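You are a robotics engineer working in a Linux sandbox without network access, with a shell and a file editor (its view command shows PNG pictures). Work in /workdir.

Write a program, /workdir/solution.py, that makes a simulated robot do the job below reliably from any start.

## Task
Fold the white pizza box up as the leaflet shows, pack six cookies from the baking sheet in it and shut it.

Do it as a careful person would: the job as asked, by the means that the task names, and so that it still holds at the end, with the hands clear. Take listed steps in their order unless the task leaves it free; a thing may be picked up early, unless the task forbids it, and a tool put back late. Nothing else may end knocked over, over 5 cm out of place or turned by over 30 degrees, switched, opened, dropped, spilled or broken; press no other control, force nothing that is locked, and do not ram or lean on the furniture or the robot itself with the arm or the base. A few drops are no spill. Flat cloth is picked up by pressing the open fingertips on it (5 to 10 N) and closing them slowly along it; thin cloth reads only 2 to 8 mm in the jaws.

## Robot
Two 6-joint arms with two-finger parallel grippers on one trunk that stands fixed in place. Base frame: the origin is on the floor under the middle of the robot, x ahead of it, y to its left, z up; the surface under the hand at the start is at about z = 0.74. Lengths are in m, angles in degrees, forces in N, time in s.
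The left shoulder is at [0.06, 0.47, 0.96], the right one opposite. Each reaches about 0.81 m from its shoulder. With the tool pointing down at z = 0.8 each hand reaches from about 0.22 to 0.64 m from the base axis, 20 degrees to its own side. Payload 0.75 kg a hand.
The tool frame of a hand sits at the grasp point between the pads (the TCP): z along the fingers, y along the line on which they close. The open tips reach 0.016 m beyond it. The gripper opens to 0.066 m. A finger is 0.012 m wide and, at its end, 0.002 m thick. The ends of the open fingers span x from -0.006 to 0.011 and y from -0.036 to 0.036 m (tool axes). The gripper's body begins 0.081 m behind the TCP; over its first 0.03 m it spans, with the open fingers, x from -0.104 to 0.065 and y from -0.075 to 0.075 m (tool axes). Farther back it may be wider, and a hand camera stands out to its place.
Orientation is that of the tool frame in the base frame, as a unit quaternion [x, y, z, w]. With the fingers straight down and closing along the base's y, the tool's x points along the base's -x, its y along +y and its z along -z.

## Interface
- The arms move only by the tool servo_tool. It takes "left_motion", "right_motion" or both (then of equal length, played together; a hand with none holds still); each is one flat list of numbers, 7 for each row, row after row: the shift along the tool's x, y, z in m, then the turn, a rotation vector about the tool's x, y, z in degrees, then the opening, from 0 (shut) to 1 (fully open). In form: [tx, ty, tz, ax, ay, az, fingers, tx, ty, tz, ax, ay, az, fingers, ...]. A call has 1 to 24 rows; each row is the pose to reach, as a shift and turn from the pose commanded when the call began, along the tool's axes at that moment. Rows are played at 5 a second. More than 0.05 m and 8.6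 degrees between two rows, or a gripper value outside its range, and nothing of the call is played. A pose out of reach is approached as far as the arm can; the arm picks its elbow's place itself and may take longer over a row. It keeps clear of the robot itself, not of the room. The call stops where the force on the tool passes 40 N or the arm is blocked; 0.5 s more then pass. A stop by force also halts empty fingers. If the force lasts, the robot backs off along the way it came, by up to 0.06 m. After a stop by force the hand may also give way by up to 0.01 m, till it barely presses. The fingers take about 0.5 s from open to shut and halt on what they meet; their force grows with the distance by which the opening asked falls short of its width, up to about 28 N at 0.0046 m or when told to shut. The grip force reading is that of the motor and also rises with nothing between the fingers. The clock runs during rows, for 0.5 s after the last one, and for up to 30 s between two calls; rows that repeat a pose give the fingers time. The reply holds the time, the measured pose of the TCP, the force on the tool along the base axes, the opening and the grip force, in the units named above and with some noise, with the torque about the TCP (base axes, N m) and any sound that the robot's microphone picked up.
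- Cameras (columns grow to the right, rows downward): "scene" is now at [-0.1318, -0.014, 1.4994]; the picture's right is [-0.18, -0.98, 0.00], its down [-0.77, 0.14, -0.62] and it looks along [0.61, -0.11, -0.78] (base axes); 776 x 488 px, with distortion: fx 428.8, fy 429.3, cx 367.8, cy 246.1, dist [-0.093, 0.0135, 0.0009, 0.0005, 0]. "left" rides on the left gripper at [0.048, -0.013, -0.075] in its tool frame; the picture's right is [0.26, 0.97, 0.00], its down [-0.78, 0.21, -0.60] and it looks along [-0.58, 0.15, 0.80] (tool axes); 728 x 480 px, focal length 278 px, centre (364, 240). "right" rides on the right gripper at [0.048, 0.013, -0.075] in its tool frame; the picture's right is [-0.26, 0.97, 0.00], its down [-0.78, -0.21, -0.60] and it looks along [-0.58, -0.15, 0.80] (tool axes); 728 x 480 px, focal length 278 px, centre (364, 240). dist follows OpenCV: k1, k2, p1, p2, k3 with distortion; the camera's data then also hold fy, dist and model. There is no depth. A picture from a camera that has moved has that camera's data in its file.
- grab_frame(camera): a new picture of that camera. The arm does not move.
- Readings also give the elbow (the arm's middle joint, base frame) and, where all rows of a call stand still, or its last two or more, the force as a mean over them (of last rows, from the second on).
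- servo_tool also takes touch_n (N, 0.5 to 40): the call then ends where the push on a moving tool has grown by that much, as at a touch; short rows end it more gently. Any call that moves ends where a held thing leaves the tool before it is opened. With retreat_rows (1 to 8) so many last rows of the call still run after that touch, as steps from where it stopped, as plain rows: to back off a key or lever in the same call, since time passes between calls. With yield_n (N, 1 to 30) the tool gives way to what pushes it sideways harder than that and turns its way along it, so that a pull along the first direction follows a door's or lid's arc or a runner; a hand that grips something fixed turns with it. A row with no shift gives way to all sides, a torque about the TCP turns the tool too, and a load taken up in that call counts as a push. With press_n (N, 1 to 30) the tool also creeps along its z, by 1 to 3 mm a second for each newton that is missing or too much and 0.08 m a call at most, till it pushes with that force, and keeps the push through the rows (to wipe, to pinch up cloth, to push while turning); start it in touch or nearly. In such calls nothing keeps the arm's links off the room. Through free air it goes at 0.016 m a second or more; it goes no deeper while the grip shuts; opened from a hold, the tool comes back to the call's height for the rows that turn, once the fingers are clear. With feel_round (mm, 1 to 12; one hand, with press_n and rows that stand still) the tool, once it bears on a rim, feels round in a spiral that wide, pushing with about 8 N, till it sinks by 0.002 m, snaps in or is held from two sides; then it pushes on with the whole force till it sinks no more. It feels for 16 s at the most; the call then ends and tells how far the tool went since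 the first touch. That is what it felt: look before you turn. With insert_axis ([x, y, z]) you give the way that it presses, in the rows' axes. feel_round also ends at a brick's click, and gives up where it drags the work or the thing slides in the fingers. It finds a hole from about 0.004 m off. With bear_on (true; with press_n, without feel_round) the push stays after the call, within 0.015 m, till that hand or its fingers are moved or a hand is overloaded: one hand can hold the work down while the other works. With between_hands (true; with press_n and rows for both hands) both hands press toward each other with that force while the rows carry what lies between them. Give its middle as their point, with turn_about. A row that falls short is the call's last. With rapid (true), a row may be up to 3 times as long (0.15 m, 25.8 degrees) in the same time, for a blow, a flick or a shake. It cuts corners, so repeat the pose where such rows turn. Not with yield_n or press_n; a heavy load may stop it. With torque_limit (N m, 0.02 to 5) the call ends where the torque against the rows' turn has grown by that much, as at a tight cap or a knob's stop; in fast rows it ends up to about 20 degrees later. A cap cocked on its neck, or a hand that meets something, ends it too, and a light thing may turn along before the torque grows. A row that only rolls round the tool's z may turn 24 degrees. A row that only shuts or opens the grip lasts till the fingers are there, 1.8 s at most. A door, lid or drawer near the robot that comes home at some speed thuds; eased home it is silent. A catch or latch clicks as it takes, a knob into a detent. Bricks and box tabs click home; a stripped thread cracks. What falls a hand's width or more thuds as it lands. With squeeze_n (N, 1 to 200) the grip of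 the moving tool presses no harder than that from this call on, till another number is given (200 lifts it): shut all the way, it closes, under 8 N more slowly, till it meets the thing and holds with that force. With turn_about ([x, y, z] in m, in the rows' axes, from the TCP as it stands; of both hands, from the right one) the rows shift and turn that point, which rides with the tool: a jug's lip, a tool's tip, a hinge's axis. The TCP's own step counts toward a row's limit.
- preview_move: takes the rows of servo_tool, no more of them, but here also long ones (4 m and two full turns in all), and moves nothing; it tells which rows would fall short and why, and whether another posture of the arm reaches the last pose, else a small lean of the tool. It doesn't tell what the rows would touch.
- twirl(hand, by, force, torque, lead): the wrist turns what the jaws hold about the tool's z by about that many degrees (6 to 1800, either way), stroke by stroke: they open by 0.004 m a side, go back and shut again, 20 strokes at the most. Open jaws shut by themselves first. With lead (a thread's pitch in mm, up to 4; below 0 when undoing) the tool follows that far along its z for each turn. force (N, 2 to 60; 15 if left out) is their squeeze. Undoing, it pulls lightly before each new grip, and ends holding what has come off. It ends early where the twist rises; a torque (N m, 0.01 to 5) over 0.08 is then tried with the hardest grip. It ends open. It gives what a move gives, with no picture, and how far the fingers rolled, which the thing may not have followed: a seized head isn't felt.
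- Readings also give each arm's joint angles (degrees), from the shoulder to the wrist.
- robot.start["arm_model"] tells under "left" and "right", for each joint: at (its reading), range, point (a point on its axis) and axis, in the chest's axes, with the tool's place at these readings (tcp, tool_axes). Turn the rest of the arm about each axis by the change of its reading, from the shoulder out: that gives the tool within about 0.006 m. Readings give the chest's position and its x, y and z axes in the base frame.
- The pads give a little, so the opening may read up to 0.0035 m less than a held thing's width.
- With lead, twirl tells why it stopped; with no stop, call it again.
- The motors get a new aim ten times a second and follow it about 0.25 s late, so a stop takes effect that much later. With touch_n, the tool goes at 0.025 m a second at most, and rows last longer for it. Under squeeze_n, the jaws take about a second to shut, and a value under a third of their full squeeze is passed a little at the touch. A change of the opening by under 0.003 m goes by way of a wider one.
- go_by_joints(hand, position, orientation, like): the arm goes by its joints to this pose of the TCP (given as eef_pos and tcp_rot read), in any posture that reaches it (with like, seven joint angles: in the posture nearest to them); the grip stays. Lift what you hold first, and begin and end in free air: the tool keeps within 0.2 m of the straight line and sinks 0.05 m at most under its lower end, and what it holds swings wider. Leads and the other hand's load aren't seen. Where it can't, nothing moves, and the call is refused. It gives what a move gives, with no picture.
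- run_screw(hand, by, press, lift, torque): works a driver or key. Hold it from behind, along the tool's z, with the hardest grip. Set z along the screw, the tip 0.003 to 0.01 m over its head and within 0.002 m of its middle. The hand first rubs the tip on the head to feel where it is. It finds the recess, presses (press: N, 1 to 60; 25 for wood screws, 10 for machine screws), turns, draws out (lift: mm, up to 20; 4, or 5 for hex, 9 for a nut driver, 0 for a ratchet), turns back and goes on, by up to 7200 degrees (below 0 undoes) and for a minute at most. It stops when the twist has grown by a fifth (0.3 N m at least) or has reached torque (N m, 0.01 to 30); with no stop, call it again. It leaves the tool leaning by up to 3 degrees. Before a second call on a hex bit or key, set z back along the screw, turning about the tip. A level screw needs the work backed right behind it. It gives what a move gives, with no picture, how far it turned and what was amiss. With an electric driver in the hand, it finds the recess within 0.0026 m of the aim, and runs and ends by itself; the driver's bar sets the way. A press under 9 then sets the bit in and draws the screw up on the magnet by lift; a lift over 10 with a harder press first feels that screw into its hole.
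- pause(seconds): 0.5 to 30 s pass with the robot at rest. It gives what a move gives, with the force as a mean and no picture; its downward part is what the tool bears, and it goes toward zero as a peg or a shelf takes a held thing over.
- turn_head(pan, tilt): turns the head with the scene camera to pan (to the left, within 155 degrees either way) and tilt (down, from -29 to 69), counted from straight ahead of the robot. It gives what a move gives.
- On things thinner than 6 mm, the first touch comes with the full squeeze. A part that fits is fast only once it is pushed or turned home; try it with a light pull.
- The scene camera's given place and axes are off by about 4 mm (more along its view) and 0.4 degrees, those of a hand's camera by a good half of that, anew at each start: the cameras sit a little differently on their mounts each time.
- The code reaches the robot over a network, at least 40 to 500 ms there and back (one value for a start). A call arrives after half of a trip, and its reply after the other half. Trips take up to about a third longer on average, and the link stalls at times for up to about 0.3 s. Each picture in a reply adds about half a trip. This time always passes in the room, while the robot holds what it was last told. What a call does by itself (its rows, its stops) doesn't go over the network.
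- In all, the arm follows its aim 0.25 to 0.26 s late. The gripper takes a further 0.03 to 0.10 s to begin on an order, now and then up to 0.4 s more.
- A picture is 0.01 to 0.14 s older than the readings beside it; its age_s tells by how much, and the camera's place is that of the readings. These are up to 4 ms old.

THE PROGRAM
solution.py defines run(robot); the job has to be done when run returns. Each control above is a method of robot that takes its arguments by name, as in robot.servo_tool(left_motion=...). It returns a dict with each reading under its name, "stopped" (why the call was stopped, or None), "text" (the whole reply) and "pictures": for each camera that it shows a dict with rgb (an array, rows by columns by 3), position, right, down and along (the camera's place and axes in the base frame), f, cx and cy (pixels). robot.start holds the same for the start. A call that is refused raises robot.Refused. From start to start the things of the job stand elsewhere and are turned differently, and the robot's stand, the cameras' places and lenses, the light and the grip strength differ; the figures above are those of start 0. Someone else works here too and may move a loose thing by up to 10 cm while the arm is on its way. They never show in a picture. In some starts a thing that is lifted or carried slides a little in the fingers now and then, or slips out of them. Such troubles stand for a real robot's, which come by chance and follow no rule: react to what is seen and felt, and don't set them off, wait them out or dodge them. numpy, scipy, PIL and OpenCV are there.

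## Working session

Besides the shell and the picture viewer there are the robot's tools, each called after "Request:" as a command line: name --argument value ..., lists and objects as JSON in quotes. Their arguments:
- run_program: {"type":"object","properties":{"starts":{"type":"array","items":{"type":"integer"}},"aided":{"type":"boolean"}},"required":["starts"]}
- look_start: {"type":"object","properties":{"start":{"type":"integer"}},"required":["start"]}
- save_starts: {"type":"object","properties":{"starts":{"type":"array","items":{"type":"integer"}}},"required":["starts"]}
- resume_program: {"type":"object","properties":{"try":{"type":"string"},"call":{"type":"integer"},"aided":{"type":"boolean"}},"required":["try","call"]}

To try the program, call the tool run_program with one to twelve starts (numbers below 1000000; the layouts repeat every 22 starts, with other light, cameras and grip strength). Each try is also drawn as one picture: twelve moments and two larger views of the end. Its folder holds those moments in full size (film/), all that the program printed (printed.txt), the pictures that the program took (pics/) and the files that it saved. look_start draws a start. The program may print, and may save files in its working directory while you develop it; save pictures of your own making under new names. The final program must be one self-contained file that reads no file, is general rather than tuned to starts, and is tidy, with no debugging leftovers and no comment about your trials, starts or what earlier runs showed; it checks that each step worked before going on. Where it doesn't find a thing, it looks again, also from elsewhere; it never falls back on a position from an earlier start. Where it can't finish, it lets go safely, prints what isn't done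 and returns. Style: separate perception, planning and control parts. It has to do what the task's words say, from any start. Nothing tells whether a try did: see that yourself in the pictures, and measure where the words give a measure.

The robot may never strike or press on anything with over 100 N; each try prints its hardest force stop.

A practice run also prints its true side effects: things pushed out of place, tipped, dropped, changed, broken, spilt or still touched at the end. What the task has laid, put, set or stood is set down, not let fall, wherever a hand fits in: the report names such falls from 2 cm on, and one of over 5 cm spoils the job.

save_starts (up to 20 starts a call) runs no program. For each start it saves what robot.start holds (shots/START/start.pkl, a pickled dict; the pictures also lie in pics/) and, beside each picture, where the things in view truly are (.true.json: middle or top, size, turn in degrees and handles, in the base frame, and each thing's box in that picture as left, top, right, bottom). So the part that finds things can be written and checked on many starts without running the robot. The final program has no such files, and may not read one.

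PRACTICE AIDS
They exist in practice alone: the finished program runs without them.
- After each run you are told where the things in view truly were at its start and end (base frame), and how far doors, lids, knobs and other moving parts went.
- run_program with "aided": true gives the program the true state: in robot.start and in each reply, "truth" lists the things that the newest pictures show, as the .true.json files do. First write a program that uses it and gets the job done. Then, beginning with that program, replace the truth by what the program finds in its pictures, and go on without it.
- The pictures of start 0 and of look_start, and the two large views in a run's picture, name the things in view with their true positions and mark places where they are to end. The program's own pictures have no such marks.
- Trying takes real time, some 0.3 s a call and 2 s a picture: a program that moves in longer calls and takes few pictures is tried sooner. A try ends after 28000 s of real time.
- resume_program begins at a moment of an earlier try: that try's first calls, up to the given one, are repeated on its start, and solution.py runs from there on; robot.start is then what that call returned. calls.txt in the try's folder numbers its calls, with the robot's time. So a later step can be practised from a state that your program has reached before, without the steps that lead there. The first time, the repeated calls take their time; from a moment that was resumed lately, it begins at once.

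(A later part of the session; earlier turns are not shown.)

```bash
cd /workdir && sed -n 415,600p src/e_job.py
```

```text
        right.lift(UP * 0.035 + self.box.axes[:, 1] * 0.06)

    def press_front_home(self, down):
        """Press while the left hand's grip works the tabs to their slots; False if the finger misses the rim."""
        left, right = self.left, self.right
        right.reach(shifted(down, UP * 5 * MM, press=0))
        for press, opening in LOCKING:
            if abs(opening * MM - left.opening) > MM:
                left.push([left.aim()._replace(opening=opening * MM)], hold=3)
            if self.link.clicks and right.press:
                break
            right.move([down._replace(press=press)], hold=2)
            if abs(right.true_pose().tip[2] - down.tip[2]) > 5 * MM:
                return bool(self.link.clicks)
        return True

    # --- cookies ---

    def packed(self):
        return [top for top in self.eyes.cookies if self.box.holds(top)]

    def pack(self):
        self.persist("placing the tray for packing", lambda: self.tray_placed, self.place_tray, 3)
        self.persist("packing six cookies", lambda: len(self.packed()) >= 6, self.pack_one, 20)

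    def place_tray(self):
        self.arrange(lambda box: self.planner.packing_cost(box) + self.planner.closing_cost(box))
        self.tray_placed = True

    def take_stock(self):
        for arm in self.arms:
            self.park(arm)
        self.eyes.count_cookies(self.eyes.look().views[0])

    def pack_one(self):
        """Bring one cookie to the next free place, or to where the right hand can take it over from the left."""
        self.take_stock()
        inside, slots = self.packed(), slot_tops(self.box)
        free = [slot for slot in slots if all(math.dist(slot, top) > 0.032 for top in inside)]
        loose = sorted((top for top in self.eyes.cookies if not self.box.holds(top)), key=lambda top: top[1])
        if len(inside) >= 6:
            return
        if not free or not loose:
            raise Setback("no cookie or no room for one can be seen")
        relayed = [top for top in inside if math.dist(top, slots[-1]) < 0.032]
        walls = tray_balls(self.box, [top for top in inside if math.dist(top, slots[-1]) >= 0.032])
        ways = [(0, self.left, loose[0], free[0]), (2, self.right, loose[0], free[0])]
        ways += [(-20, self.right, top, free[0]) for top in relayed] or [(12, self.left, loose[0], free[-1])]
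        ways += [(10, self.left, loose[0], spot) for spot in self.vacated
                 if spot[1] < loose[0][1] - 0.02 and math.dist(spot, loose[0]) > 0.05]
        take, top, put, goal = self.planner.transfer(ways, walls)
        self.move_cookie(take, top, put, goal)
        if take.arm is self.right and take.cost < 8 and not self.box.holds(top):
            self.vacated.append(top)

    def move_cookie(self, take, top, put, goal):
        arm = take.arm
        self.travel(arm, take.poses(top)[0]._replace(opening=OPEN))
        seen = self.eyes.cookies_near(self.eyes.hand_view(arm)[0], top, 0.07)
        if not seen or math.dist(seen[0], top) > 0.025:
            raise Setback("the cookie is not where it was")
        above, grip = take.poses(seen[0])
        opening = 0.06 if self.box.holds(top) else OPEN
        arm.reach(shifted(grip, UP * 0.025, opening=opening))
        arm.reach(grip._replace(opening=opening))
        if not 0.045 < arm.shut(9, 0.04) < 0.053:
            raise Setback("the cookie is not between the fingers")
        self.set_cookie_down(put, goal + UP * COOKIE_RADIUS * abs(sin(put.option[0] - take.option[0])))

    def set_cookie_down(self, put, top):
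        arm, before, view = put.arm, self.box, None
        self.travel(arm, put.poses(top)[0]._replace(opening=None))
        with contextlib.suppress(Setback):
            view = self.eyes.look(arm).views[1]
        if arm.width() < 0.044:
            raise Setback("the cookie has slipped out of the fingers")
        if before.holds(top):
            top = self.box.at(*before.local(top))
        if math.dist(before.middle, self.box.middle) > 0.012:
            self.travel(arm, put.poses(top)[0]._replace(opening=None))
        elif view:
            held = top + arm.true_pose().tip - put.poses(top)[1].tip
            for seen in self.eyes.cookies_near(view, held, 0.045)[:1]:
                top = top - np.clip(seen - held, -6 * MM, 6 * MM)
        above, down = (pose._replace(opening=None) for pose in put.poses(top))
        arm.move([above], hold=0)
        arm.reach(shifted(down, UP * 7 * MM), step=0.015)
        with contextlib.suppress(Stopped):
            arm.move([down], step=1.5 * MM, touch_n=6)
        here = arm.aim()
        arm.move([here._replace(opening=0.056)], hold=2)
        arm.move([shifted(here, UP * 0.065)], hold=0)

    # --- lid ---

    def close_lid(self):
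        flap = self.angle("flap")

        def act():
            if self.angle("back", "lid") < 20:
                self.arrange(self.planner.closing_cost)
            self.anchor()
            if self.angle("back", "lid") < 20:
                self.raise_lid(flap)
            self.sweep_lid()
            self.tuck_lid(flap)

        self.persist("shutting the lid", lambda: self.angle("back", "lid") > 174 and self.angle("back") > 78, act, 4,
                     lambda: [lid_guesses(flap)])

    def anchor(self):
        down = self.approach(self.planner.anchor(self.box))[1]
        self.left.reach(shifted(down, UP * 5 * MM, press=0))
        self.left.move([down])

    def raise_lid(self, flap):
        poses = self.approach(self.planner.raise_lid(self.box, self.left.body()), alone=False)
        self.pinch(self.right, poses[1], 8)
        self.right.move(poses[2:], step=0.015, swing=5, hold=5)
        self.link.wait(5)
        self.right.move(poses[-2:4:-1], step=0.02, hold=0)
        self.right.let_go(0.03, 0.05)
        self.eyes.box = self.box.bent({"back": 30})
        self.park(self.right)
        self.eyes.look(None, [lid_guesses(flap, 0, 100)])

    def sweep_lid(self):
        poses = self.planner.sweep(self.box).poses(self.box)
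        self.travel(self.right, poses[0])
        for part in (poses[1:5], poses[5:8], poses[8:11]):
            self.right.move(part, step=0.015, hold=2)
        self.left.lift(UP * 0.07 - self.box.axes[:, 1] * 0.08)
        self.right.move(poses[11:], step=0.01, hold=2)
        self.eyes.box = self.box.bent({"back": 90, "lid": sweep_stages(self.box)[-1][1] - 91})

    def tuck_lid(self, flap):
        left, right, expected = self.left, self.right, self.angle("back", "lid")
        plan = self.planner.tuck(self.box, right.body())
        left.travel(plan.poses(self.box)[0], TABLE + 0.15)
        self.eyes.look(left, [lid_guesses(flap, 120, 169)])
        if self.angle("back", "lid") < expected - 9:
            raise Setback("the wings did not go inside the tray")
        box = self.box
        poses, toward_lid = plan.poses(box), box.axes[:, 1]
        left.move(poses[:1])
        left.reach(poses[1], step=0.008)
        above, low, behind = self.planner.backstop(box, plan.body(box, 3)).poses(box)
        right.move([shifted(backed(right.aim(), 0.03), toward_lid * 0.04)], hold=0)
        right.travel(above, TABLE + 0.11, hold=0)
        right.move([low])
        right.reach(behind, step=0.008)
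        left.push(poses[2:3], step=0.005)
        for pose in poses[3:4] + poses[3:]:
            left.push([pose], step=0.005, hold=2)
        for ahead in (0.005, 0.012):
            if left.true_pose().tip[2] > poses[-1].tip[2] + 4 * MM:
                here = shifted(left.true_pose(), UP * 2 * MM - toward_lid * ahead)
                left.push([here, shifted(poses[-1], -toward_lid * ahead)], step=0.005, hold=2)
        self.link.wait(20)
        left.lift(UP * 0.08)
        right.move([shifted(right.aim(), toward_lid * back + UP * rise) for back, rise in ((0.01, 0), (0.03, 0.08))])
        self.eyes.box = box.bent({"back": 90, "lid": 90, "flap": 90})
        for arm in self.arms:
            self.park(arm)
        self.eyes.look(None, [lid_guesses(flap)])


def run(robot):
    job = Job(robot)
    try:
        job.run()
        print("Done: the box is folded, packed with six cookies and shut.")
    except (Unfinished, Setback) as reason:
        print(f"Not done: {reason}.")
    job.stand_clear()
```

```bash
cd /workdir && sed -n 1,300p src/d_planning.py
```

```text
# ============================================================================
# Planning
# ============================================================================
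# Each `..._poses(box, option)` gives the poses of one manoeuvre; the Planner picks the option and the box's place.

SENSES = (1, -1)
SIDES = ("right side", "left side")
SLOTS = [(-52, 32), (52, 32), (0, 56), (0, -6), (-52, -36), (52, -36)]      # the cookies' places in the box, mm


def upright(axes, sense):
    """Fingers down along these axes' z and closing along their x."""
    return axes @ tool_axes(-UP, vec(sense, 0, 0))


def outward(arm, point):
    return unit(vec(*(point - arm.joints.shoulder)[:2], 0))


def leaning_poses(arm, box, option):
    """Shut fingers at a point (mm on the box), leaning away from the shoulder to reach it."""
    point, lean, yaw = option
    tip = box.at(*point)
    pose = Pose(tip, turn(cross(outward(arm, tip), UP) * lean) @ box.axes @ rot_z(yaw) @ DOWN, 0)
    return [pose] if point[2] > 5 else [shifted(pose, UP * 0.06), pose._replace(press=15)]


class Lever:
    """Lifts a flap off the table: one finger pins the card inside the crease, the other squeezes
    the flap's free edge, and the hand rolls about the pinning finger."""

    def __init__(self, box, name, option):
        self.along, self.sense = option
        self.origin, self.axes = box.hinge(name)
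        self.length = PANELS[name].length * MM
        self.angle = max(box.angles[name], 0)
        self.inset = self.rise = self.twist = 0.0
        out, up = self.card(self.angle, self.length)
        self.inset = min(0.026, 0.063 + max(0, up - 0.012) * 0.12 - out)

    def card(self, angle, radius):
        """A point of the flap's underside, outward and upward from the pinning fingertip."""
        return (self.inset + radius * cos(angle) + HALF_CARD * sin(angle),
                radius * sin(angle) - HALF_CARD * (1 + cos(angle)))

    def pose(self, roll, width, above=0.0, inward=0.0):
        axes = upright(self.axes @ rot_y(-roll) @ rot_z(self.twist), self.sense)
        pin = vec(-self.inset - inward, self.along, self.rise + above + HALF_CARD + 2 * MM * max(0, sin(roll)))
        return Pose(self.origin + self.axes @ pin + axes[:, 1] * self.sense * (width / 2 + MM), axes, width, 0,
                    -self.sense * (width / 2 + 2 * MM))

    def width_at(self, angle, roll):
        out, up = self.card(angle, np.linspace(0, self.length, 193))
        height = up * cos(roll) - out * sin(roll)
        reach = out * cos(roll) + up * sin(roll) - np.maximum(0, height - 0.012) * 0.12
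        return (reach[height >= 0].max() if (height >= 0).any() else reach[-1]) - 2 * MM

    def stroke(self, first_roll, peak, most_roll):
        """Rolls of the hand and widths of the jaws that keep the edge at one spot of the finger."""
        out, up = self.card(self.angle, self.length)
        spot = max(0, up * cos(first_roll) - out * sin(first_roll)) if self.angle >= 2 else 0
        steps = []
        for angle in np.arange(self.angle, peak, 0.5):
            out, up = self.card(angle, self.length)
            roll = math.degrees(math.atan2(up, out) - math.asin(min(1, spot / math.hypot(out, up))))
            if steps and (roll > most_roll or angle - roll > 88):
                break
            steps.append((max(roll, first_roll) + 1e-4 * len(steps), self.width_at(angle, roll), angle))
        return np.array(steps).T

    def most_roll(self, arm, width, inward):
        angles = None
        for roll in range(0, 44, 2):
            angles, miss = arm.joints.inverse(*self.pose(roll, width, 0, inward)[:2], angles)
            _, shoulder, elbow, _, wrist, _ = angles - arm.errors[:6]
            if roll > 20 and (miss > 1e-4 or not 14 < wrist < 123 or elbow < 30 or shoulder > 67):
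                return roll - 2
        return 42


def lever_poses(box, option):
    first, later = (Lever(box.bent({option[0]: angle}), option[0], option[1:]) for angle in (0, 38))
    return ([first.pose(0, OPEN, 0.03), first.pose(-2.6, OPEN)._replace(press=15)]
            + [first.pose(roll, 0.055) for roll in (14, 21, 27, 33, 39)] + [later.pose(30, 0.03, 0, 4 * MM)])


def overbend_poses(box, option):
    """Pinch a half raised flap from its free edge and swing it well past upright."""
    name, start, peak, along, sense = option
    origin, axes = box.hinge(name)
    length, now = PANELS[name].length * MM, max(box.angles[name], start - 17)
    outset = 0.6 * length * (cos(now) - cos(start))

    def pose(angle, rise, opening):
        flap = axes @ rot_y(-angle)
        return Pose(origin + axes @ vec(outset, along, rise) + flap[:, 0] * (length - 0.019),
                    tool_axes(-flap[:, 0], flap[:, 2] * sense), opening)

    grip = pose(start, length * (sin(now) - sin(start)), 0.046)
    return [backed(grip, 0.03), grip] + [pose(angle, min(i, 2) * MM, 0)
                                         for i, angle in enumerate(np.linspace(start, peak, 9)) if i]


def flatten_poses(box, option):
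    """Push an upright wing over by its top edge with the shut fingers, nearly flat onto the lid."""
    name, along, yaw = option
    origin, axes = box.hinge(name)
    return [Pose(origin + axes @ vec(np.interp(angle, [90, 120, 150], [0, 3.5, 7]) * MM, along,
                                     HALF_CARD * abs(cos(angle)))
                 + (axes @ rot_y(-angle))[:, 0] * PANELS[name].length * MM, axes @ rot_z(yaw) @ DOWN, 0,
                 np.interp(angle, [85, 105, 130, 155], [5, 9, 9, 4]), 0)
            for angle in np.linspace(box.angles[name], 163, 13)]


def ear_angles(box, name):
    """An ear swings well past square; a front ear has to spring back far enough to lie against the front wall."""
    return np.linspace(box.angles[name], 165 if "back" in name else 151, 9)


def ear_poses(box, option):
    """Pinch an ear from above and swing it in."""
    name, sense = option
    origin, axes = box.bent({PANELS[name].parent: 86}).hinge(name)
    up = axes[:, 1] * np.sign(axes[2, 1])
    ears = [axes @ rot_y(-angle) for angle in ear_angles(box, name)]
    poses = [Pose(origin + ear[:, 0] * 0.044 + up * 0.009, tool_axes(-up, ear[:, 2] * sense), 0) for ear in ears]
    return [backed(poses[0], 0.031, opening=0.035), poses[0]._replace(opening=0.035)] + poses[1:]


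def wall_poses(box, option):
    """Pinch a side wall from above: `along` is toward the lid, `tip_in` and `tip_back` lean the hand."""
    name, along, sense, tip_in, tip_back = option
    origin, axes = box.hinge(name)
    toward_lid = np.sign(axes[:, 1] @ box.axes[:, 1])
    outset = 0 if tip_in else 0.028 * cos(box.angles[name])
    grip = Pose(origin + axes @ vec(outset, along * toward_lid, 0.022 if tip_in else 0.027),
                upright(axes @ rot_y(tip_in) @ rot_x(-tip_back * toward_lid), sense), 0.05,
                10 if tip_back else None)
    return [backed(grip, 0.04, press=None), grip]


def front_pose(box, point, lean, width, along, sense, sideways=0):
    """The inner fingertip at `point` (inward and up from the front crease), the other `width` outside it."""
    origin, axes = box.hinge("front")
    tool = upright(axes @ rot_y(lean) @ rot_x(sideways), sense)
    return Pose(origin + axes @ vec(-point[0], along, point[1]) + tool[:, 1] * sense * (width / 2 + MM), tool, width)


def scoop_poses(box, option):
    """Slip one finger under the lifted front of the blank and raise it."""
    peak, along, sense = option
    points = [(-125, 30), (-122, 4), (-87, 4)] + [(-87 * cos(a) - 3 * sin(a), max(4, 87 * sin(a) - 3 * cos(a)))
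                                                  for a in np.linspace(10, peak, 7)]
    poses = [front_pose(box, vec(*point) * MM, 44, -2 * MM, along, sense) for point in points]
    return [shifted(pose, -pose.axes[:, 1] * sense * 0.034, opening=OPEN) for pose in poses]


def on_inner_wall(front, bend, radius):
    """A point of the inner wall's outer face, when it is bent by `bend` against the front wall."""
    return sum(length * MM * vec(-cos(angle), sin(angle)) for length, angle in (
        (48.2, front), (6.9, front + min(bend * 0.85, 90)), (radius, front + bend), (1.5, front + bend - 90)))


# The roll of the inner wall: its bend, where the finger bears on it (mm), and the hand's lean.
ROLL = [(0, 36, 35), (22, 35, 33), (45, 33, 30), (68, 32, 27), (90, 32, 24), (105, 31, 21), (120, 30, 18),
        (135, 29, 13), (150, 28, 7)]


def roll_poses(box, option):
    """One finger stands the front up and rolls the inner wall over, while the other comes to back the front wall.

    The last four poses take the wall low down, where the fingers can slide its tabs over the bottom to their slots.
    """
    last_lean, along, sense, sideways = option
    front, bent = box.angles["front"], box.angles["rim"] + box.angles["inner"]

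    def pose(point, lean, width):
        return front_pose(box, point, lean, width, along, sense, sideways)

    squeeze = [pose(vec(x, z) * MM, last_lean - 2, width * MM)
               for x, z, width in ((30, 20, 30), (30, 9, 30), (16, 9, 14), (8, 10, 6))]
    if bent > 150 and front > 80:
        return [pose(vec(0.035, 0.075), last_lean, 0.05), pose(vec(0.035, 0.02), last_lean, 0.05)] + squeeze
    if bent < 60:
        edge = on_inner_wall(front, bent, 47)
        poses = [pose(edge + vec(-14, -4) * MM, 40, 0.012), pose(edge + vec(-12, -18) * MM, 40, 0.012),
                 pose(on_inner_wall(front + 4, bent, 38), 40, 0.012),
                 pose(on_inner_wall((front + 90) / 2, bent, 38), 38, 0.012)]
    else:
        poses = [pose(on_inner_wall(front, bent, 26) + vec(0, rise), 21, OPEN) for rise in (0.035, 0.003)]
        for angle in np.linspace(front, 90, 4)[1:]:
            point = on_inner_wall(angle, bent, 31)
            width = (point - 0.0482 * vec(-cos(angle), sin(angle))) @ vec(cos(21), sin(21))
            poses.append(pose(point, 21, width + 0.006))
    for bend, radius, lean in ROLL:
        if bent < 60 or bend > bent:
            point, lean = on_inner_wall(90, max(bend, bent), radius), max(lean, last_lean)
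            tight = (point[0] + HALF_CARD) / cos(lean) + np.interp(bend, [105, 150], [14, 3]) * MM
            poses.append(pose(point, lean, 0.03 if bend < 10 else 0.06 if bend <= 90 else tight))
    return poses + squeeze


def lock_poses(box, option):
    """Press on the rim of the rolled wall, so that its tabs go home."""
    along, lean, sideways, sense = option
    origin, axes = box.hinge("front")
    pose = Pose(origin + axes @ vec(-0.006, along, 0.051),
                axes @ rot_y(-lean) @ rot_x(sideways) @ tool_axes(-UP, vec(0, sense, 0)), 0)
    return [shifted(pose, UP * 0.02), pose._replace(press=10, lever=0)]


def cookie_poses(arm, top, option):
    lean, yaw, flip = option
    x, y, _ = outward(arm, top)
    axes = rot_z(math.degrees(math.atan2(y, x)) + yaw) @ rot_y(-lean) @ rot_z(flip) @ DOWN
    grip = Pose(top + UP * (MM - COOKIE_HEIGHT / 2) + axes[:, 2] * 0.006, axes, 0.054)
    return [shifted(grip, UP * 0.065), grip]


def tray_balls(box, cookies):
    """The tray's walls and these cookies, as points that a finger may come fairly close to."""
    line = np.linspace(-95, 95, 25)
    plan = [point for u in line for point in [(96, u), (-96, u), (u, -95), (u, -101)] + [(u, 98)] * int(abs(u) > 38)]
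    points = [box.middle + np.array([(x, y, z) for x, y in plan for z in (30, 47)]) @ box.axes.T * MM]
    ring = np.radians(np.arange(0, 360, 20))
    points += [top + np.c_[np.cos(ring), np.sin(ring), np.full(18, -0.2)] * 0.021 for top in cookies]
    points = np.concatenate(points)
    return np.c_[points, np.full(len(points), -0.006)][None]


def slot_tops(box):
    return [box.at(x, y, 1.5) + UP * COOKIE_HEIGHT for x, y in SLOTS]


def anchor_poses(box, option):
    """Hold the tray down by the front wall's rim."""
    lean, sideways, x = option
    pose = Pose(box.at(x, -99 + 5.5 * cos(lean), 49.7 + 5.5 * sin(lean)),
                box.axes @ rot_y(sideways) @ rot_x(lean) @ rot_z(-90) @ DOWN, 0)
    return [shifted(pose, UP * 0.02), pose._replace(press=10, lever=0)]


def on_lid(box, back, slope, x, reach, z):
    return box.bent({"back": back, "lid": slope - back}).point("lid", x, 150 + reach, z)


def raise_lid_poses(box, option):
    """Pinch the near wing and swing the lid up."""
    lean, sense = option
    back, first = box.angles["back"], box.angles["back"] + box.angles["lid"]
    poses = [Pose(on_lid(box, back + (slope - first) * 0.75, slope, 92, 115, 27),
                  upright(box.axes @ rot_x(np.interp(slope, [0, 45, 100], [0, lean * 0.8, lean])), sense), 0)
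             for slope in np.linspace(first, lean + 50, 9)]
    return [backed(poses[0], 0.029, opening=0.04), poses[0]._replace(opening=0.04)] + poses[1:]


def sweep_stages(box):
    """The back wall's angle, the lid's slope, and how far from its crease the lid is pushed (mm).

    A lid that has been bent before is pushed near its crease, or its wings would come down on the back ears.
    """
    back, lid = box.angles["back"], box.angles["lid"]
    if lid > 30:
        return [(angle, angle + min(72, lid + 0.3 * max(0, angle - back)), 12) for angle in np.linspace(back - 12, 89, 13)]
    return [(min(88, slope - lid), slope, np.interp(slope, [60, 125], [170, 105]))
            for slope in np.r_[np.linspace(back + lid - 5, 138, 10), 145, 152, 159]]


def sweep_poses(box, option):
    """Push the half raised lid over the tray from behind, with the shut fingers, till it stands ajar."""
    lean, yaw = option
    axes, poses = box.axes @ rot_x(-lean) @ rot_z(yaw) @ DOWN, []
    for back, slope, reach in sweep_stages(box):
        behind = 1.5 + np.interp(slope, [90, 170], [5, 2]) + 22 * math.tan(math.radians(max(0, 115 - lean - slope)))
        poses.append(Pose(on_lid(box, back, slope, -40, reach, -behind), axes, 0))
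    return [shifted(poses[0], box.axes @ vec(0, 0.03, 0.02))] + poses


def backstop_poses(box, option):
    """Stand both open fingers behind the top of the back wall."""
    lean, x, yaw = option
    axes = box.axes @ rot_x(-lean) @ rot_z(yaw) @ DOWN
    return [Pose(box.at(x, y, z), axes, 0.06) for y, z in ((140, 50), (135, 33), (108, 35 + lean / 4))]


def tuck_poses(box, option):
    """One finger bears on the lid while the other, on the flap's face, steers the flap in behind the front wall."""
    lean, sideways, x, sense = option
    axes = rot_y(sideways) @ rot_x(lean) @ tool_axes(-UP, vec(0, sense, 0))
    loose, slant = min(box.angles["flap"], 80), axes[1:, 1] * sense
    narrow = min(60, 30 * sin(loose) / (slant @ vec(sin(18), cos(18))))
    first = max(18, 180 - box.angles["back"] - box.angles["lid"])
    poses = []
    for ajar, flap, ahead, above in [(first, loose, 3, 35), (18, loose, 3, 0), (17, (loose + 108) / 2, 0, 0),
                                     (15.5, 108, 0, 0), (12, 108, 0, 0), (9, 106, 0, 0), (8.5, 106, 16, 0),
                                     (7, 106, 30, 0), (3.5, 106, 32, 0), (-0.7, 106, 32, 0)]:
        span = min(68, narrow + ahead * (ahead > 3))
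        forward, top = vec(-cos(ajar), sin(ajar)), vec(sin(ajar), cos(ajar))
        face = forward * sin(flap) + top * cos(flap)
```

```bash
cd /workdir && sed -n 300,560p src/d_planning.py
```

```text
        face = forward * sin(flap) + top * cos(flap)
        outer = np.linalg.solve([top, face], [1.5 + 5 * abs(sin(sideways)) - span * top @ slant, 1.5])
        middle = vec(101.5, 48.5) + (192.5 + ahead) * forward + outer + above * top + span * slant / 2
        poses.append(Pose(box.at(x, *middle), box.axes @ axes, (span - 2) * MM))
    return poses


class Plan(namedtuple("Plan", "cost arm build option")):
    def poses(self, box):
        return self.build(box, self.option)

    def body(self, box, index=-1):
        pose = self.poses(box)[index]
        return self.arm.body(self.arm.joints.inverse(pose.tip, pose.axes)[0], 0)


def gap_between(body, other):
    gaps = [np.linalg.norm(ours[:, None, :3] - theirs[:, :3], axis=2) - ours[:, None, 3] - theirs[:, 3]
            for ours, theirs in zip(body, other)]
    return min(gap.min() for gap in gaps)


def cheapest(plans):
    return min(plans, key=lambda plan: plan.cost)


class Planner:
    """Chooses among the ways to do a manoeuvre by their strain: under 10 is easy, from 100 on out of reach."""

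    def __init__(self, table, left, right):
        self.table, self.left, self.right = table, left, right

    def strain(self, arm, poses, obstacle=None, bound=math.inf, among_things=False):
        postures, angles, cost = [], None, 0
        for pose in poses:
            angles, miss = arm.joints.inverse(pose.tip, pose.axes, angles)
            if miss > MM:
                return 100 + miss * 1e3
            _, shoulder, elbow, _, wrist, spin = angles - arm.errors[:6]
            cost = max(cost, 0.02 * abs(spin) + max(0, abs(spin) - 140) + 5 * max(0, wrist - 120)
                       + 3 * (max(0, 16 - wrist) + max(0, 32 - elbow) + max(0, shoulder - 66)))
            if cost >= bound:
                return cost
            postures.append(angles)
        worst = 0
        for pose, angles in zip(poses, postures):
            body = arm.body(angles, 0.05 if pose.opening is None else pose.opening)
            worst = max(worst, -2e3 * self.clearance(body, pose, obstacle, among_things))
            if cost + worst >= bound:
                break
        return cost + worst

    def clearance(self, body, pose, obstacle, among_things):
        true = body[0]
        radius, height = true[:, 3], true[:, 2] - TABLE
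        low = body[..., 2] - body[..., 3] < PLATE_TOP + 0.03
        bulk = body[..., 3] + 0.02 * (np.arange(len(true)) == BLOCK_END)
        gaps = [(height - radius)[8:].min() - 0.028,
                (body[..., 0] - bulk - PLATE_EDGE + MM)[low].min(initial=1),
                (self.table.distance("standing", true) + 0.3 * height - radius)[height < 0.3].min(initial=1) + 0.01]
        if not among_things:
            beside = np.maximum(0, self.table.distance("things", true) + 0.008)
            gaps.append((np.hypot(beside, np.maximum(0, height - 0.022)) - radius).min())
        if pose.press:
            gaps.append(self.table.distance("edge", true[[0, 4]]).min() - 0.012)
        if obstacle is not None:
            gaps.append(gap_between(body, obstacle) - 0.012)
        return min(gaps)

    def choose(self, arm, box, build, options, obstacle=None, step=0.7, among_things=False):
        """The least strained option; each later one counts `step` more."""
        best, bound = None, math.inf
        for rank, option in enumerate(options):
            if rank * step >= bound:
                break
            cost = self.strain(arm, build(box, option), obstacle, bound - rank * step, among_things)
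            if cost + rank * step < bound:
                best, bound = Plan(cost, arm, build, option), cost + rank * step
        return best

    def either_arm(self, plan_for):
        plan = plan_for(self.right)
        return plan if plan.cost < 8 else cheapest([plan, plan_for(self.left)])

    def leaning(self, arm, box, points, yaws, least=0):
        options = [(point, lean, yaw) for lean in range(least, 46, 5) for point in points for yaw in yaws]
        return self.choose(arm, box, functools.partial(leaning_poses, arm), options, step=0.2)

    def pin(self, arm, box, y):
        return self.leaning(arm, box, [(x, y, 1.5) for x in (0, 40, -40)], (180, 0, 90, -90))

    def lever(self, box, name):
        spots = (0, 0.02, -0.02, 0.04, -0.04) + ((0.052, -0.052) if "wing" in name else (0.06, -0.06))
        options = list(itertools.product([name], spots, SENSES))
        return self.either_arm(lambda arm: self.choose(arm, box, lever_poses, options))

    def overbend(self, box, name, quick=False):
        now = box.angles[name]
        starts = {max(now, start) for start in ((66,) if quick else (58, 66, 74, 82, 90))}
        peaks = range(141 if name in SIDES else 136, 115, -5)[:1 if quick else None]
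        options = sorted(itertools.product([name], starts, peaks, (0, 0.03, -0.03, 0.055, -0.055), SENSES),
                         key=lambda o: 0.8 * max(0, o[1] - 17 - now) + 0.15 * o[1] - o[2] + 40 * abs(o[3]))
        return self.either_arm(lambda arm: self.choose(arm, box, overbend_poses, options, step=0.08))

    def flatten(self, box, name):
        options = list(itertools.product([name], (0, 0.03, -0.03), (0, 180)))
        return self.either_arm(lambda arm: self.choose(arm, box, flatten_poses, options))

    def ear(self, box, name):
        def plan_for(arm):
            return self.choose(arm, box, ear_poses, [(name, sense) for sense in SENSES])
        return plan_for(self.right) if "back" in name else self.either_arm(plan_for)

    def scoop(self, box):
        """The right hand lifts the blank by a side wall, and the left scoops the front up."""
        lifts = [("right side", along, sense, tip_in, 0) for tip_in in (3, 10) for along in (0.06, 0.04)
                 for sense in SENSES]
        lift = self.choose(self.right, box, wall_poses, lifts)
        options = list(itertools.product((96, 85, 75), (0.04, 0.02), SENSES))
        return lift, self.choose(self.left, box, scoop_poses, options, lift.body(box))

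    def roll(self, box, quick=False):
        """The right hand holds a side wall down, the left rolls the front, and the right then locks it."""
        def awkward(option):
            return 2.5 * option[0] - 0.3 * option[3] + 30 * (0.05 - option[1])

        options = sorted(itertools.product((0, 4, 8), (0.05, 0.02), SENSES, (0, -15, -30, -42)), key=awkward)
        holds = [self.choose(self.right, box, wall_poses, [(name, along, sense, -3, lean)])
                 for name in SIDES for along, lean in ((0.055, 25), (0.03, 20)) for sense in SENSES]
        holds = [hold for hold in holds if hold.cost < 15] or [cheapest(holds)]
        best = None
        for rank, hold in enumerate(holds[:2] if quick else holds):
            if best is None or best[0] > 0.7 * rank + 5:
                roll = self.choose(self.left, box, roll_poses, options[:12] if quick else options, hold.body(box), 0.4)
                roll = roll._replace(cost=roll.cost + awkward(roll.option))
                lock = self.lock(box, roll.body(box))
                cost = hold.cost + roll.cost + lock.cost + 0.7 * rank
                best = (cost, hold, roll, lock) if best is None or cost < best[0] else best
        return best[1:]

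    def lock(self, box, obstacle):
        options = [(along, lean, sideways, sense) for lean in (20, 30)
                   for along, sideways in ((-0.08, 25), (-0.08, 35), (-0.08, 15)) for sense in SENSES]
        return self.choose(self.right, box, lock_poses, options, obstacle)

    def cookie(self, arm, top, obstacle, leans, flips=(180, 0)):
        options = [(lean, yaw, flip) for lean in leans for yaw in (0, 20, -20, 45, -45, 70, -70, 90, -90)
                   if lean == 0 or abs(yaw) < 50 for flip in (flips if lean else (180, 0))]
        return self.choose(arm, top, functools.partial(cookie_poses, arm), options, obstacle, 0.05, True)

    def transfer(self, ways, walls):
        """The best of these ways (a cost, an arm, a cookie and its goal), with the plans to take it and put it down."""
        best, bound = None, math.inf
        for extra, arm, top, goal in ways:
            if bound > extra + 5:
                put = self.cookie(arm, goal, walls, range(0, 36, 5))
                lean, _, flip = put.option
                take = self.cookie(arm, top, walls, range(max(0, lean - 15), lean + 16, 5), [flip] if lean else [180, 0])
                if extra + put.cost + take.cost < bound:
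                    best, bound = (take, top, put, goal), extra + put.cost + take.cost
        return best

    def packing_cost(self, box):
        """How hard the first and the farthest places in the tray are for the left hand, or else for the right."""
        tops, cost = slot_tops(box), 0
        for i in (0, 2, 4):
            obstacle = tray_balls(box, tops[:i])
            by_left = self.cookie(self.left, tops[i], obstacle, range(0, 31, 10)).cost
            if by_left > 6:
                by_left = min(by_left, 4 + self.cookie(self.right, tops[i], obstacle, range(0, 31, 10)).cost)
            cost += by_left
        return cost

    def anchor(self, box):
        return self.choose(self.left, box, anchor_poses, list(itertools.product((35, 42), (0, 15), (0, 30))))

    def raise_lid(self, box, obstacle):
        return self.choose(self.right, box, raise_lid_poses, list(itertools.product((45, 38, 30, 22), SENSES)), obstacle)

    def sweep(self, box):
        options = list(itertools.product((38, 30, 22, 15), (90, -90, 180, 0)))
        return self.choose(self.right, box, sweep_poses, options)

    def backstop(self, box, obstacle):
        options = list(itertools.product((10, 20, 30), (0, 25), (90, -90)))
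        return self.choose(self.right, box, backstop_poses, options, obstacle)

    def tuck(self, box, obstacle):
        options = [(lean, sideways, x, sense) for lean, sideways in ((12, 0), (16, 0), (16, 12), (20, 12), (20, 24))
                   for x in (25, 50) for sense in SENSES]
        return self.choose(self.left, box, tuck_poses, options, obstacle, 0.3)

    def closing_cost(self, box):
        raised, ajar = box.bent({"back": 30, "lid": 4}), box.bent({"back": 90, "lid": 70})
        anchor, sweep = self.anchor(box), self.sweep(raised)
        tuck = self.tuck(ajar, sweep.body(raised))
        plans = [anchor, self.raise_lid(box, anchor.body(box)), sweep, tuck, self.backstop(box, tuck.body(ajar, 3))]
        return sum(max(0, plan.cost - 3) for plan in plans)

    def carry(self, box, goal):
        """A grip on a side wall that works both here and at the goal."""
        def both_ends(start, option):
            return wall_poses(start, option) + wall_poses(goal, option)[::-1]

        options = [(name, along, sense, 0, 0) for along in (0, 0.03, -0.03, 0.06, -0.06)
                   for name in SIDES if box.angles[name] > 60 for sense in SENSES]
        plans = [self.either_arm(lambda arm: self.choose(arm, box, both_ends, options))] if options else []
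        if goal.yaw == box.yaw and box.angles["front"] < 5 and not (plans and plans[0].cost < 8):
            plans.append(self.either_arm(lambda arm: self.drag(arm, box, goal)))
        return cheapest(plans)

    def drag(self, arm, box, goal):
        """With no wall to hold it by, the blank is slid along under the fingertips."""
        def both_ends(start, option):
            hover, down = leaning_poses(arm, start, option)
            return [hover, down, shifted(down, goal.middle - start.middle)]

        options = [((0, y, 1.5), lean, yaw) for y in (80, 50) for lean in (0, 15) for yaw in (0, 180, 90)]
        return self.choose(arm, box, both_ends, options)

    def crowding(self, box):
        """A cost for touching other things or hanging over the table's edge."""
        origins, axes = box.frames()
        points = np.einsum("nij,nj->ni", axes[EDGE_PANEL], EDGE_POINT) + origins[EDGE_PANEL]
        room = self.table.distance("things", points[points[:, 2] < TABLE + 0.035]).min()
        return 1e3 * (max(0, 0.006 - room) + max(0, 0.075 - self.table.distance("edge", box.middle)))

    def place(self, box, cost_at):
        """A nearby place where `cost_at` is low, with the plan to carry the box there; None if it is best left."""
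        def detour(x, y, yaw):
            return 2 + 25 * math.hypot(x - box.x, y - box.y) + 0.04 * abs(yaw - box.yaw) + 0.1 * abs(yaw - 180)

        best, chosen, bound = None, box, cost_at(box) + self.crowding(box) - 5
        if bound < 8:
            return None
        turnable, tried = any(box.angles[name] > 60 for name in SIDES), set()
        places = itertools.product(np.arange(0.31, 0.5, 0.03), box.y + np.arange(-0.21, 0.22, 0.03),
                                   [box.yaw, *range(150, 211, 10)] if turnable else [box.yaw])
        for _ in range(3):
            for cost, *place in sorted((detour(*place), *place) for place in places):
                goal, key = box.placed(*place), tuple(np.round(place, 3))
                cost += self.crowding(goal) if cost < bound else 0
                if cost >= bound or key in tried:
                    continue
                tried.add(key)
                cost += max(0, cost_at(goal) - 5)
                for slip in (0.012, -0.012):
                    if cost < bound:
                        cost += min(4, 0.3 * max(0, cost_at(box.placed(goal.x + slip, goal.y, goal.yaw)) - 5))
                if cost < bound:
                    carry = self.carry(box, goal)
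                    cost += max(0, carry.cost - 5)
                    if cost < bound:
                        best, chosen, bound = carry, goal, cost
            steps = vec(-1, 0, 1)
            places = itertools.product(np.maximum(0.31, chosen.x + steps * 0.015), chosen.y + steps * 0.015,
                                       chosen.yaw + steps * 5 * turnable)
        return best
```

```bash
cd /workdir && cat src/a_geometry.py; cat devrun.py
```

```text
"""Fold the pizza box up, pack six cookies in it and shut it.

The parts are: geometry, perception, control, planning, and the steps of the job.
Lengths are in metres and angles in degrees, unless a name or a comment says mm.
"""
import contextlib
import copy
import functools
import itertools
import math
from collections import Counter, namedtuple

import cv2
import numpy as np
from scipy.optimize import least_squares
from scipy.spatial.transform import Rotation

# ============================================================================
# Geometry
# ============================================================================

MM = 1e-3
TABLE = 0.74
HALF_CARD = 1.5 * MM
COOKIE_RADIUS, COOKIE_HEIGHT = 0.025, 0.018
UP = np.array([0.0, 0.0, 1.0])
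DOWN = np.diag([-1.0, 1.0, -1.0])       # the tool's axes with the fingers straight down
PLATE_EDGE, PLATE_TOP = 0.173, 0.84     # the plate that carries the arms overhangs the table


class Setback(Exception):
    """A step did not go as planned."""


def vec(*values):
    return np.array(values, float)


def sin(angle):
    return np.sin(np.radians(angle))


def cos(angle):
    return np.cos(np.radians(angle))


def unit(v):
    v = np.asarray(v, float)
    return v / (np.linalg.norm(v, axis=-1, keepdims=True) + 1e-12)


def dot(a, b):
    return (a * b).sum(-1)


def cross(a, b):
    return a[..., [1, 2, 0]] * b[..., [2, 0, 1]] - a[..., [2, 0, 1]] * b[..., [1, 2, 0]]


def rot_x(angle):
    c, s = math.cos(math.radians(angle)), math.sin(math.radians(angle))
    return np.array([[1, 0, 0], [0, c, -s], [0, s, c]])


def rot_y(angle):
    c, s = math.cos(math.radians(angle)), math.sin(math.radians(angle))
    return np.array([[c, 0, s], [0, 1, 0], [-s, 0, c]])


def rot_z(angle):
    c, s = math.cos(math.radians(angle)), math.sin(math.radians(angle))
    return np.array([[c, -s, 0], [s, c, 0], [0, 0, 1]])


def turn(rotation_vector):
    return cv2.Rodrigues(np.radians(np.asarray(rotation_vector, float)))[0]


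def turn_of(axes):
    return Rotation.from_matrix(axes).as_rotvec(degrees=True)


def tool_axes(fingers, closing):
    """The tool's axes, given where the fingers point and the line on which they close."""
    z = unit(fingers)
    y = unit(closing - z * dot(z, np.asarray(closing)))
    return np.c_[cross(y, z), y, z]


# The blank in mm: the origin is the middle of the bottom, and y points to the lid.
# Each panel turns about a line through `hinge` and lies toward `heading` while flat.
Panel = namedtuple("Panel", "parent hinge heading length outline")


def both_halves(half):
    return half + [(-x, y) for x, y in reversed(half)]


def cut_blank():
    panels = {
        "bottom": Panel(None, (0, 0), 0, 0, both_halves([(96.5, -101.5), (96.5, 101.5)])),
        "front": Panel("bottom", (0, -101.5), -90, 48.2, both_halves([(97.7, -149.7), (97.7, -101.5)])),
        "rim": Panel("front", (0, -149.7), -90, 6.9, both_halves([(96, -156.6), (96, -149.7)])),
        "inner": Panel("rim", (0, -156.6), -90, 47, both_halves([(90.8, -203.6), (93.3, -156.6)])),
        "back": Panel("bottom", (0, 101.5), 90, 48.5, both_halves([(97, 101.5), (97, 150)])),
        "lid": Panel("back", (0, 150), 90, 192.5, both_halves([(92, 150), (92, 342.5)])),
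        "flap": Panel("lid", (0, 342.5), 90, 40.9, both_halves([(89, 342.5), (75.8, 383.4)])),
    }
    side = [(96.5, -98), (144.6, -98), (144.6, 98), (96.5, 98)]
    front_ear = [(99, -98), (99, -158.8), (132.6, -158.8), (142.6, -140), (142.6, -98)]
    back_ear = [(142.6, 98), (142.6, 135.7), (132.6, 155), (100, 155), (100, 98)]
    wing = [(92, 156.5), (103, 161.6), (113.5, 171), (123.5, 184.5), (132, 202), (132, 323), (92, 337)]
    for hand, s, heading in (("right", 1, 0), ("left", -1, 180)):
        def mirror(outline):
            return [(s * x, y) for x, y in outline[::s]]
        panels[hand + " side"] = Panel("bottom", (s * 96.5, 0), heading, 48.1, mirror(side))
        panels[hand + " front ear"] = Panel(hand + " side", (s * 120.8, -98), -90, 60.8, mirror(front_ear))
        panels[hand + " back ear"] = Panel(hand + " side", (s * 120.8, 98), 90, 57.6, mirror(back_ear))
        panels[hand + " wing"] = Panel("lid", (s * 92, 260), heading, 40, mirror(wing))
    return panels


PANELS = cut_blank()
NAMES = list(PANELS)
CREASES = NAMES[1:]


def ancestry(name):
    return [] if name == "bottom" else [name] + ancestry(PANELS[name].parent)


class Box:
    """Where the box lies on the table and how far each crease is bent."""

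    def __init__(self, x, y, yaw, angles=None):
        self.x, self.y, self.yaw = x, y, yaw
        self.angles = dict.fromkeys(NAMES, 0.0) | (angles or {})
        self.middle = vec(x, y, TABLE + HALF_CARD)
        self.axes = rot_z(yaw)
        self.known = {"bottom": (self.middle, self.axes)}

    def placed(self, x, y, yaw):
        return Box(x, y, yaw, self.angles)

    def bent(self, angles):
        return Box(self.x, self.y, self.yaw, self.angles | angles)

    def at(self, x, y, z):
        """A point given in mm along the bottom's axes."""
        return self.middle + self.axes @ vec(x, y, z) * MM

    def hinge(self, name):
        """A point on the panel's crease, and axes with x along the unbent panel and y along the crease."""
        panel = PANELS[name]
        origin, axes = self.frame(panel.parent)
        return origin + axes @ vec(*panel.hinge, 0) * MM, axes @ rot_z(panel.heading)

    def frame(self, name):
        """The origin and axes that take a point of the flat blank to where that panel has it now."""
        if name not in self.known:
            panel = PANELS[name]
            point, axes = self.hinge(name)
            axes = axes @ rot_y(-self.angles[name]) @ rot_z(-panel.heading)
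            self.known[name] = point - axes @ vec(*panel.hinge, 0) * MM, axes
        return self.known[name]

    def frames(self):
        origins, axes = zip(*map(self.frame, NAMES))
        return np.array(origins), np.array(axes)

    def point(self, name, x, y, z=0):
        """Where a point of a panel is, given in mm on the flat blank."""
        origin, axes = self.frame(name)
        return origin + axes @ vec(x, y, z) * MM

    def corners(self, name):
        return np.array([self.point(name, x, y) for x, y in PANELS[name].outline])

    def top(self):
        return max(self.corners(name)[:, 2].max() for name in NAMES)

    def local(self, point):
        """A point in mm along the bottom's axes."""
        return (point - self.middle) @ self.axes / MM

    def holds(self, point):
        return np.abs(self.local(point)[:2]).max() < 85

import sys,os,re,time,pickle,traceback,glob;sys.path.insert(0,'/workdir')
import numpy as np,cv2
import job
from job import *
SH={'rs':'right side','ls':'left side','rfe':'right front ear','lfe':'left front ear','rbe':'right back ear','lbe':'left back ear','fw':'front','wt':'rim','iw':'inner','bw':'back','l':'lid','rlw':'right wing','llw':'left wing','lf':'flap'}
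SN={v:k for k,v in SH.items()}
RESCUE=False
S=type('S',(),dict(limit=2000,rolls=0,n=0,clock=0,now={},cookies=[],film=False,job=None,rec=None,depth=0))
def log(*a):
    with open('log.txt','a') as f: f.write(f'{S.clock:4.0f} '+' '.join(map(str,a))+'\n')
def f1(v,d=0): return '['+' '.join(f'{x:.{d}f}' for x in v)+']'
_call=Link.call
def call(s,control,**k):
    if S.clock>S.limit: raise TimeoutError('dev abort')
    S.n+=1;r=_call(s,control,**k);S.clock=r.get('clock',S.clock)
    if control=='grab_frame':
        for t in r.get('truth') or []:
            n=t['name'].replace('white pizza box','').strip();n=''.join(w[0] for w in n.split()) if 'pizza' in t['name'] else n
            S.now[n or 'b']=t
        c=[np.array(t['centre']) for t in r.get('truth') or [] if t['name']=='cookie']
        if c: S.cookies=c
        p=r['pictures'][k['camera']];cv2.imwrite(f'p{S.n:04d}{k["camera"][0]}.jpg',p['rgb'][...,::-1],[1,92])
    snd=[l for l in r['text'].split('\n') if re.search('click|thud|sound|crack',l)]
    if snd: log('SOUND',' '.join(snd)[:120])
    if r.get('stopped'): log('STOP',r['stopped'][:150])
    elif 'short' in r['text']: log('SHORT',[l for l in r['text'].split('\n') if 'short' in l][0][:150])
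    return r
Link.call=call
def truth_box(box):
    ang={SH[k]:t['now'] for k,t in S.now.items() if k in SH and 'now' in t};b=box.bent(ang);t=S.now.get('b')
    if t: b=b.placed(t['centre'][0],t['centre'][1],t['yaw']%360)
    return b,ang,t
def state(box,names=()):
    b,ang,t=truth_box(box);o=f'({box.x*1e3:.0f},{box.y*1e3:.0f},{box.yaw:.0f})'
    bad=False
    if t:
        e=[(box.x-b.x)*1e3,(box.y-b.y)*1e3,(box.yaw-b.yaw+180)%360-180];o+=f1(e)+(f't{t["tilt"]}' if t['tilt'] else '');bad=max(map(abs,e))>7
    for n in CREASES:
        d=box.angles[n]-ang[n] if n in ang else None
        if n in names or d is not None and abs(d)>4: o+=f' {SN[n]}={box.angles[n]:.0f}'+(f'/{ang[n]:.0f}' if n in ang else '')
        bad|=d is not None and abs(d)>(25 if n in('rim','inner') else 12)
    return o,bad
_track=job.track
def track(views,box,guesses=(),give=3.):
    S.rec=dict(n=S.n,poses=[(v.position,v.axes,v.slack) for v in views],box=(box.x,box.y,box.yaw,box.angles),guesses=guesses,give=give,truth=dict(S.now),white=S.job.eyes.white)
    pickle.dump(S.rec,open(f'k{S.n:04d}.pkl','wb'));S.seen=_track(views,box,guesses,give);return S.seen
job.track=track
_look=Eyes.look
def look(e,arm=None,guesses=(),give=3.):
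    S.now={};S.inn='';names=[n for o in guesses for n in o[0]];err=None
    try: seen=_look(e,arm,guesses,give)
    except Setback as x: err=x;seen=S.seen
    o,bad=state(seen.box,names)
    log(f' look#{S.n}{arm.hand[0] if arm else ""} m{seen.match:.2f}',o,*(['BAD'] if bad else []),*([f'ERR {err}'] if err else []),'|',S.inn)
    if RESCUE and S.now and(bad or err):
        e.box=truth_box(seen.box if not err else e.box)[0];return seen._replace(box=e.box)
    if err: raise err
    return seen
Eyes.look=look
def wrap(cls,name,before=None,after=None):
    f=getattr(cls,name)
    def g(s,*a,**k):
        if before: before(s,*a)
        r=f(s,*a,**k)
        if after: after(s,r,*a)
        return r
    setattr(cls,name,g)
def opt(o): return re.sub(r'np.float64|[\' ]','',str(tuple(round(x,3) if isinstance(x,float) else SN.get(x,x) if isinstance(x,str) else x for x in o)))
wrap(Job,'persist',lambda j,what,*a:log('##',what))
wrap(Job,'approach',lambda j,p,*a:log(' plan',getattr(p.build,'__name__','lean').replace('_poses',''),p.arm.hand[0],opt(p.option),f'c{p.cost:.0f}'))
def inn(c,angles,view):
    p,ax=c.arm.camera_pose(angles,c.arm.errors);tip=-c.arm.mount[0]@c.arm.mount[1]
    S.inn=f1((view.position-p+(view.axes-ax)@tip)*1e3)+f1(turn_of(view.axes@ax.T),1)
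    if S.job.box.angles['left side']<1 and not c.taps: log(' sight',c.arm.hand[0],S.inn,f1(c.arm.errors[[0,1,2,3,4,5,12,13]],1))
wrap(Calibration,'sight',inn)
wrap(Calibration,'tap',lambda c,h:log(' tap',c.arm.hand[0],f'{(c.arm.true_pose().tip[2]-h)*1e3:.1f}',f1(c.arm.reading('force'))),lambda c,r,h:log('   ',f1(c.arm.errors,1)))
wrap(Eyes,'find_blank',None,lambda e,r:log(' blank',r,*([state(e.box)[0],len(e.cookies),len(e.strangers)] if r else [])))
wrap(Arm,'shut',None,lambda a,r,*x:log(f'  shut {a.hand[0]} {r*1e3:.1f}'))
def near(c): return f1(min((c-t-UP*.008 for t in S.cookies),key=np.linalg.norm)*1e3) if S.cookies else ''
wrap(Eyes,'cookies_near',None,lambda e,r,v,top,span:log('  near',len(r),*([f1((r[0]-top)*1e3),'err',near(r[0])] if r else [])))
wrap(Eyes,'count_cookies',None,lambda e,r,v:log('  count',len(e.cookies),[f1(e.box.local(c)[:2]) for c in e.cookies if e.box.holds(c)]))
wrap(Job,'move_cookie',lambda j,t,top,p,s:log(' cookie',t.arm.hand[0],t.option,p.option,f'c{t.cost:.0f}/{p.cost:.0f}',f1(j.box.local(s)[:2])))
wrap(Job,'seat',None,lambda j,r,arm,l,*a:log(f'  seat rise {l.rise*1e3:.1f} F{arm.reading("force")[2]:.0f}'))
for n in('raise_lid','sweep_lid','tuck_lid','anchor','scoop_front','roll_front'): wrap(Job,n,lambda j,*a,n=n:log(' >',n))
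_move=Arm.move
def move(a,poses,*x,**k):
    try: _move(a,poses,*x,**k)
    finally:
        if not poses: pass
        elif S.lever:
            l=S.lever;t=a.true_pose();u=t.axes[:,1]*l.sense;B,A=((t.tip+s*u*(a.width()/2+MM)-l.origin)@l.axes*1e3 for s in(-1,1));v=u@l.axes
            S.now={};ex=''
            if 0:
                S.job.link.call('grab_frame',camera=a.hand);b,ang,_=truth_box(S.job.box);ex=f'#{S.n} a{ang.get(S.name,-9):.1f} d{((b.middle-S.job.box.middle)@l.axes)[0]*1e3:.0f}'
            log(f'    L w{a.width()*1e3:.1f} t{np.degrees(np.arcsin(v[2])):.1f} B{f1(B[::2],1)} A{f1(A[::2],1)} F{f1(a.reading("force")@l.axes)} g{a.reading("grip_force"):.0f}',ex)
        elif S.film:
            S.now={};S.job.link.call('grab_frame',camera='scene');n=S.n
            if S.film>1: S.job.link.call('grab_frame',camera='left')
            b,ang,t=truth_box(S.job.box)
            log(f'   #{n}',a.hand[0],f1(b.local(a.true_pose().tip)),'e',f1((b.local(a.true_pose().tip)-b.local(poses[-1].tip))),'F',f1(a.reading('force')@b.axes),f'w{a.width()*1e3:.0f}',f'({b.x*1e3:.0f},{b.y*1e3:.0f},{b.yaw:.0f})',' '.join(f'{SN[n]}={ang[n]:.0f}' for n in S.watch if n in ang))
Arm.move=move
S.lever=None
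_stroke=Job.stroke
def stroke(j,arm,l,name):
    S.lever=l if l.angle<3 else None;S.name=name
    try: _stroke(j,arm,l,name)
    finally: S.lever=None
Job.stroke=stroke
def film(n,*w): S.film=n;S.watch=w
LID='back','lid','flap','left wing','right wing'
wrap(Job,'sweep_lid',lambda j:film(1,*LID));wrap(Job,'tuck_lid',lambda j,f:film(2,*LID));wrap(Job,'stand_clear',lambda j:film(0));wrap(Job,'park',lambda j,a:film(0))
wrap(Job,'pinch',None,lambda j,r,*a:film(2,'front','rim','inner','left side','right side','right front ear','left front ear') if any(f.name=='roll_front' for f in traceback.extract_stack()) else 0)
def rolls(j):
    S.rolls+=1
    if S.rolls>3: raise TimeoutError('dev abort: rolls')
wrap(Job,'roll_front',rolls,lambda j,r:film(0))
wrap(Job,'__init__',None,lambda j,r,*a:setattr(S,'job',j))
def say(s): log('!!',s);print(s)
job.print=say
def run(robot):
    m=re.search(r'start(\d+)',os.getcwd());S.start=int(m.group(1)) if m else None
    if S.start is None:
        d={int(f.split('/')[-2]):np.abs(np.array(pickle.load(open(f,'rb'))['right_eef_pos'])-robot.start['right_eef_pos']).sum() for f in glob.glob('/workdir/shots/*/start.pkl')};S.start=min(d,key=d.get)
    log(os.getcwd(),S.start)
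    for t in robot.start.get('truth') or []:
        if t['name']=='white pizza box': S.now['b']=t
    exec(open('/workdir/variant.py').read(),globals())
    t0=time.process_time()
    try: job.run(robot)
    except Exception: log(traceback.format_exc());print(traceback.format_exc()[-600:])
    log('end cpu',round(time.process_time()-t0),'calls',S.n)
```

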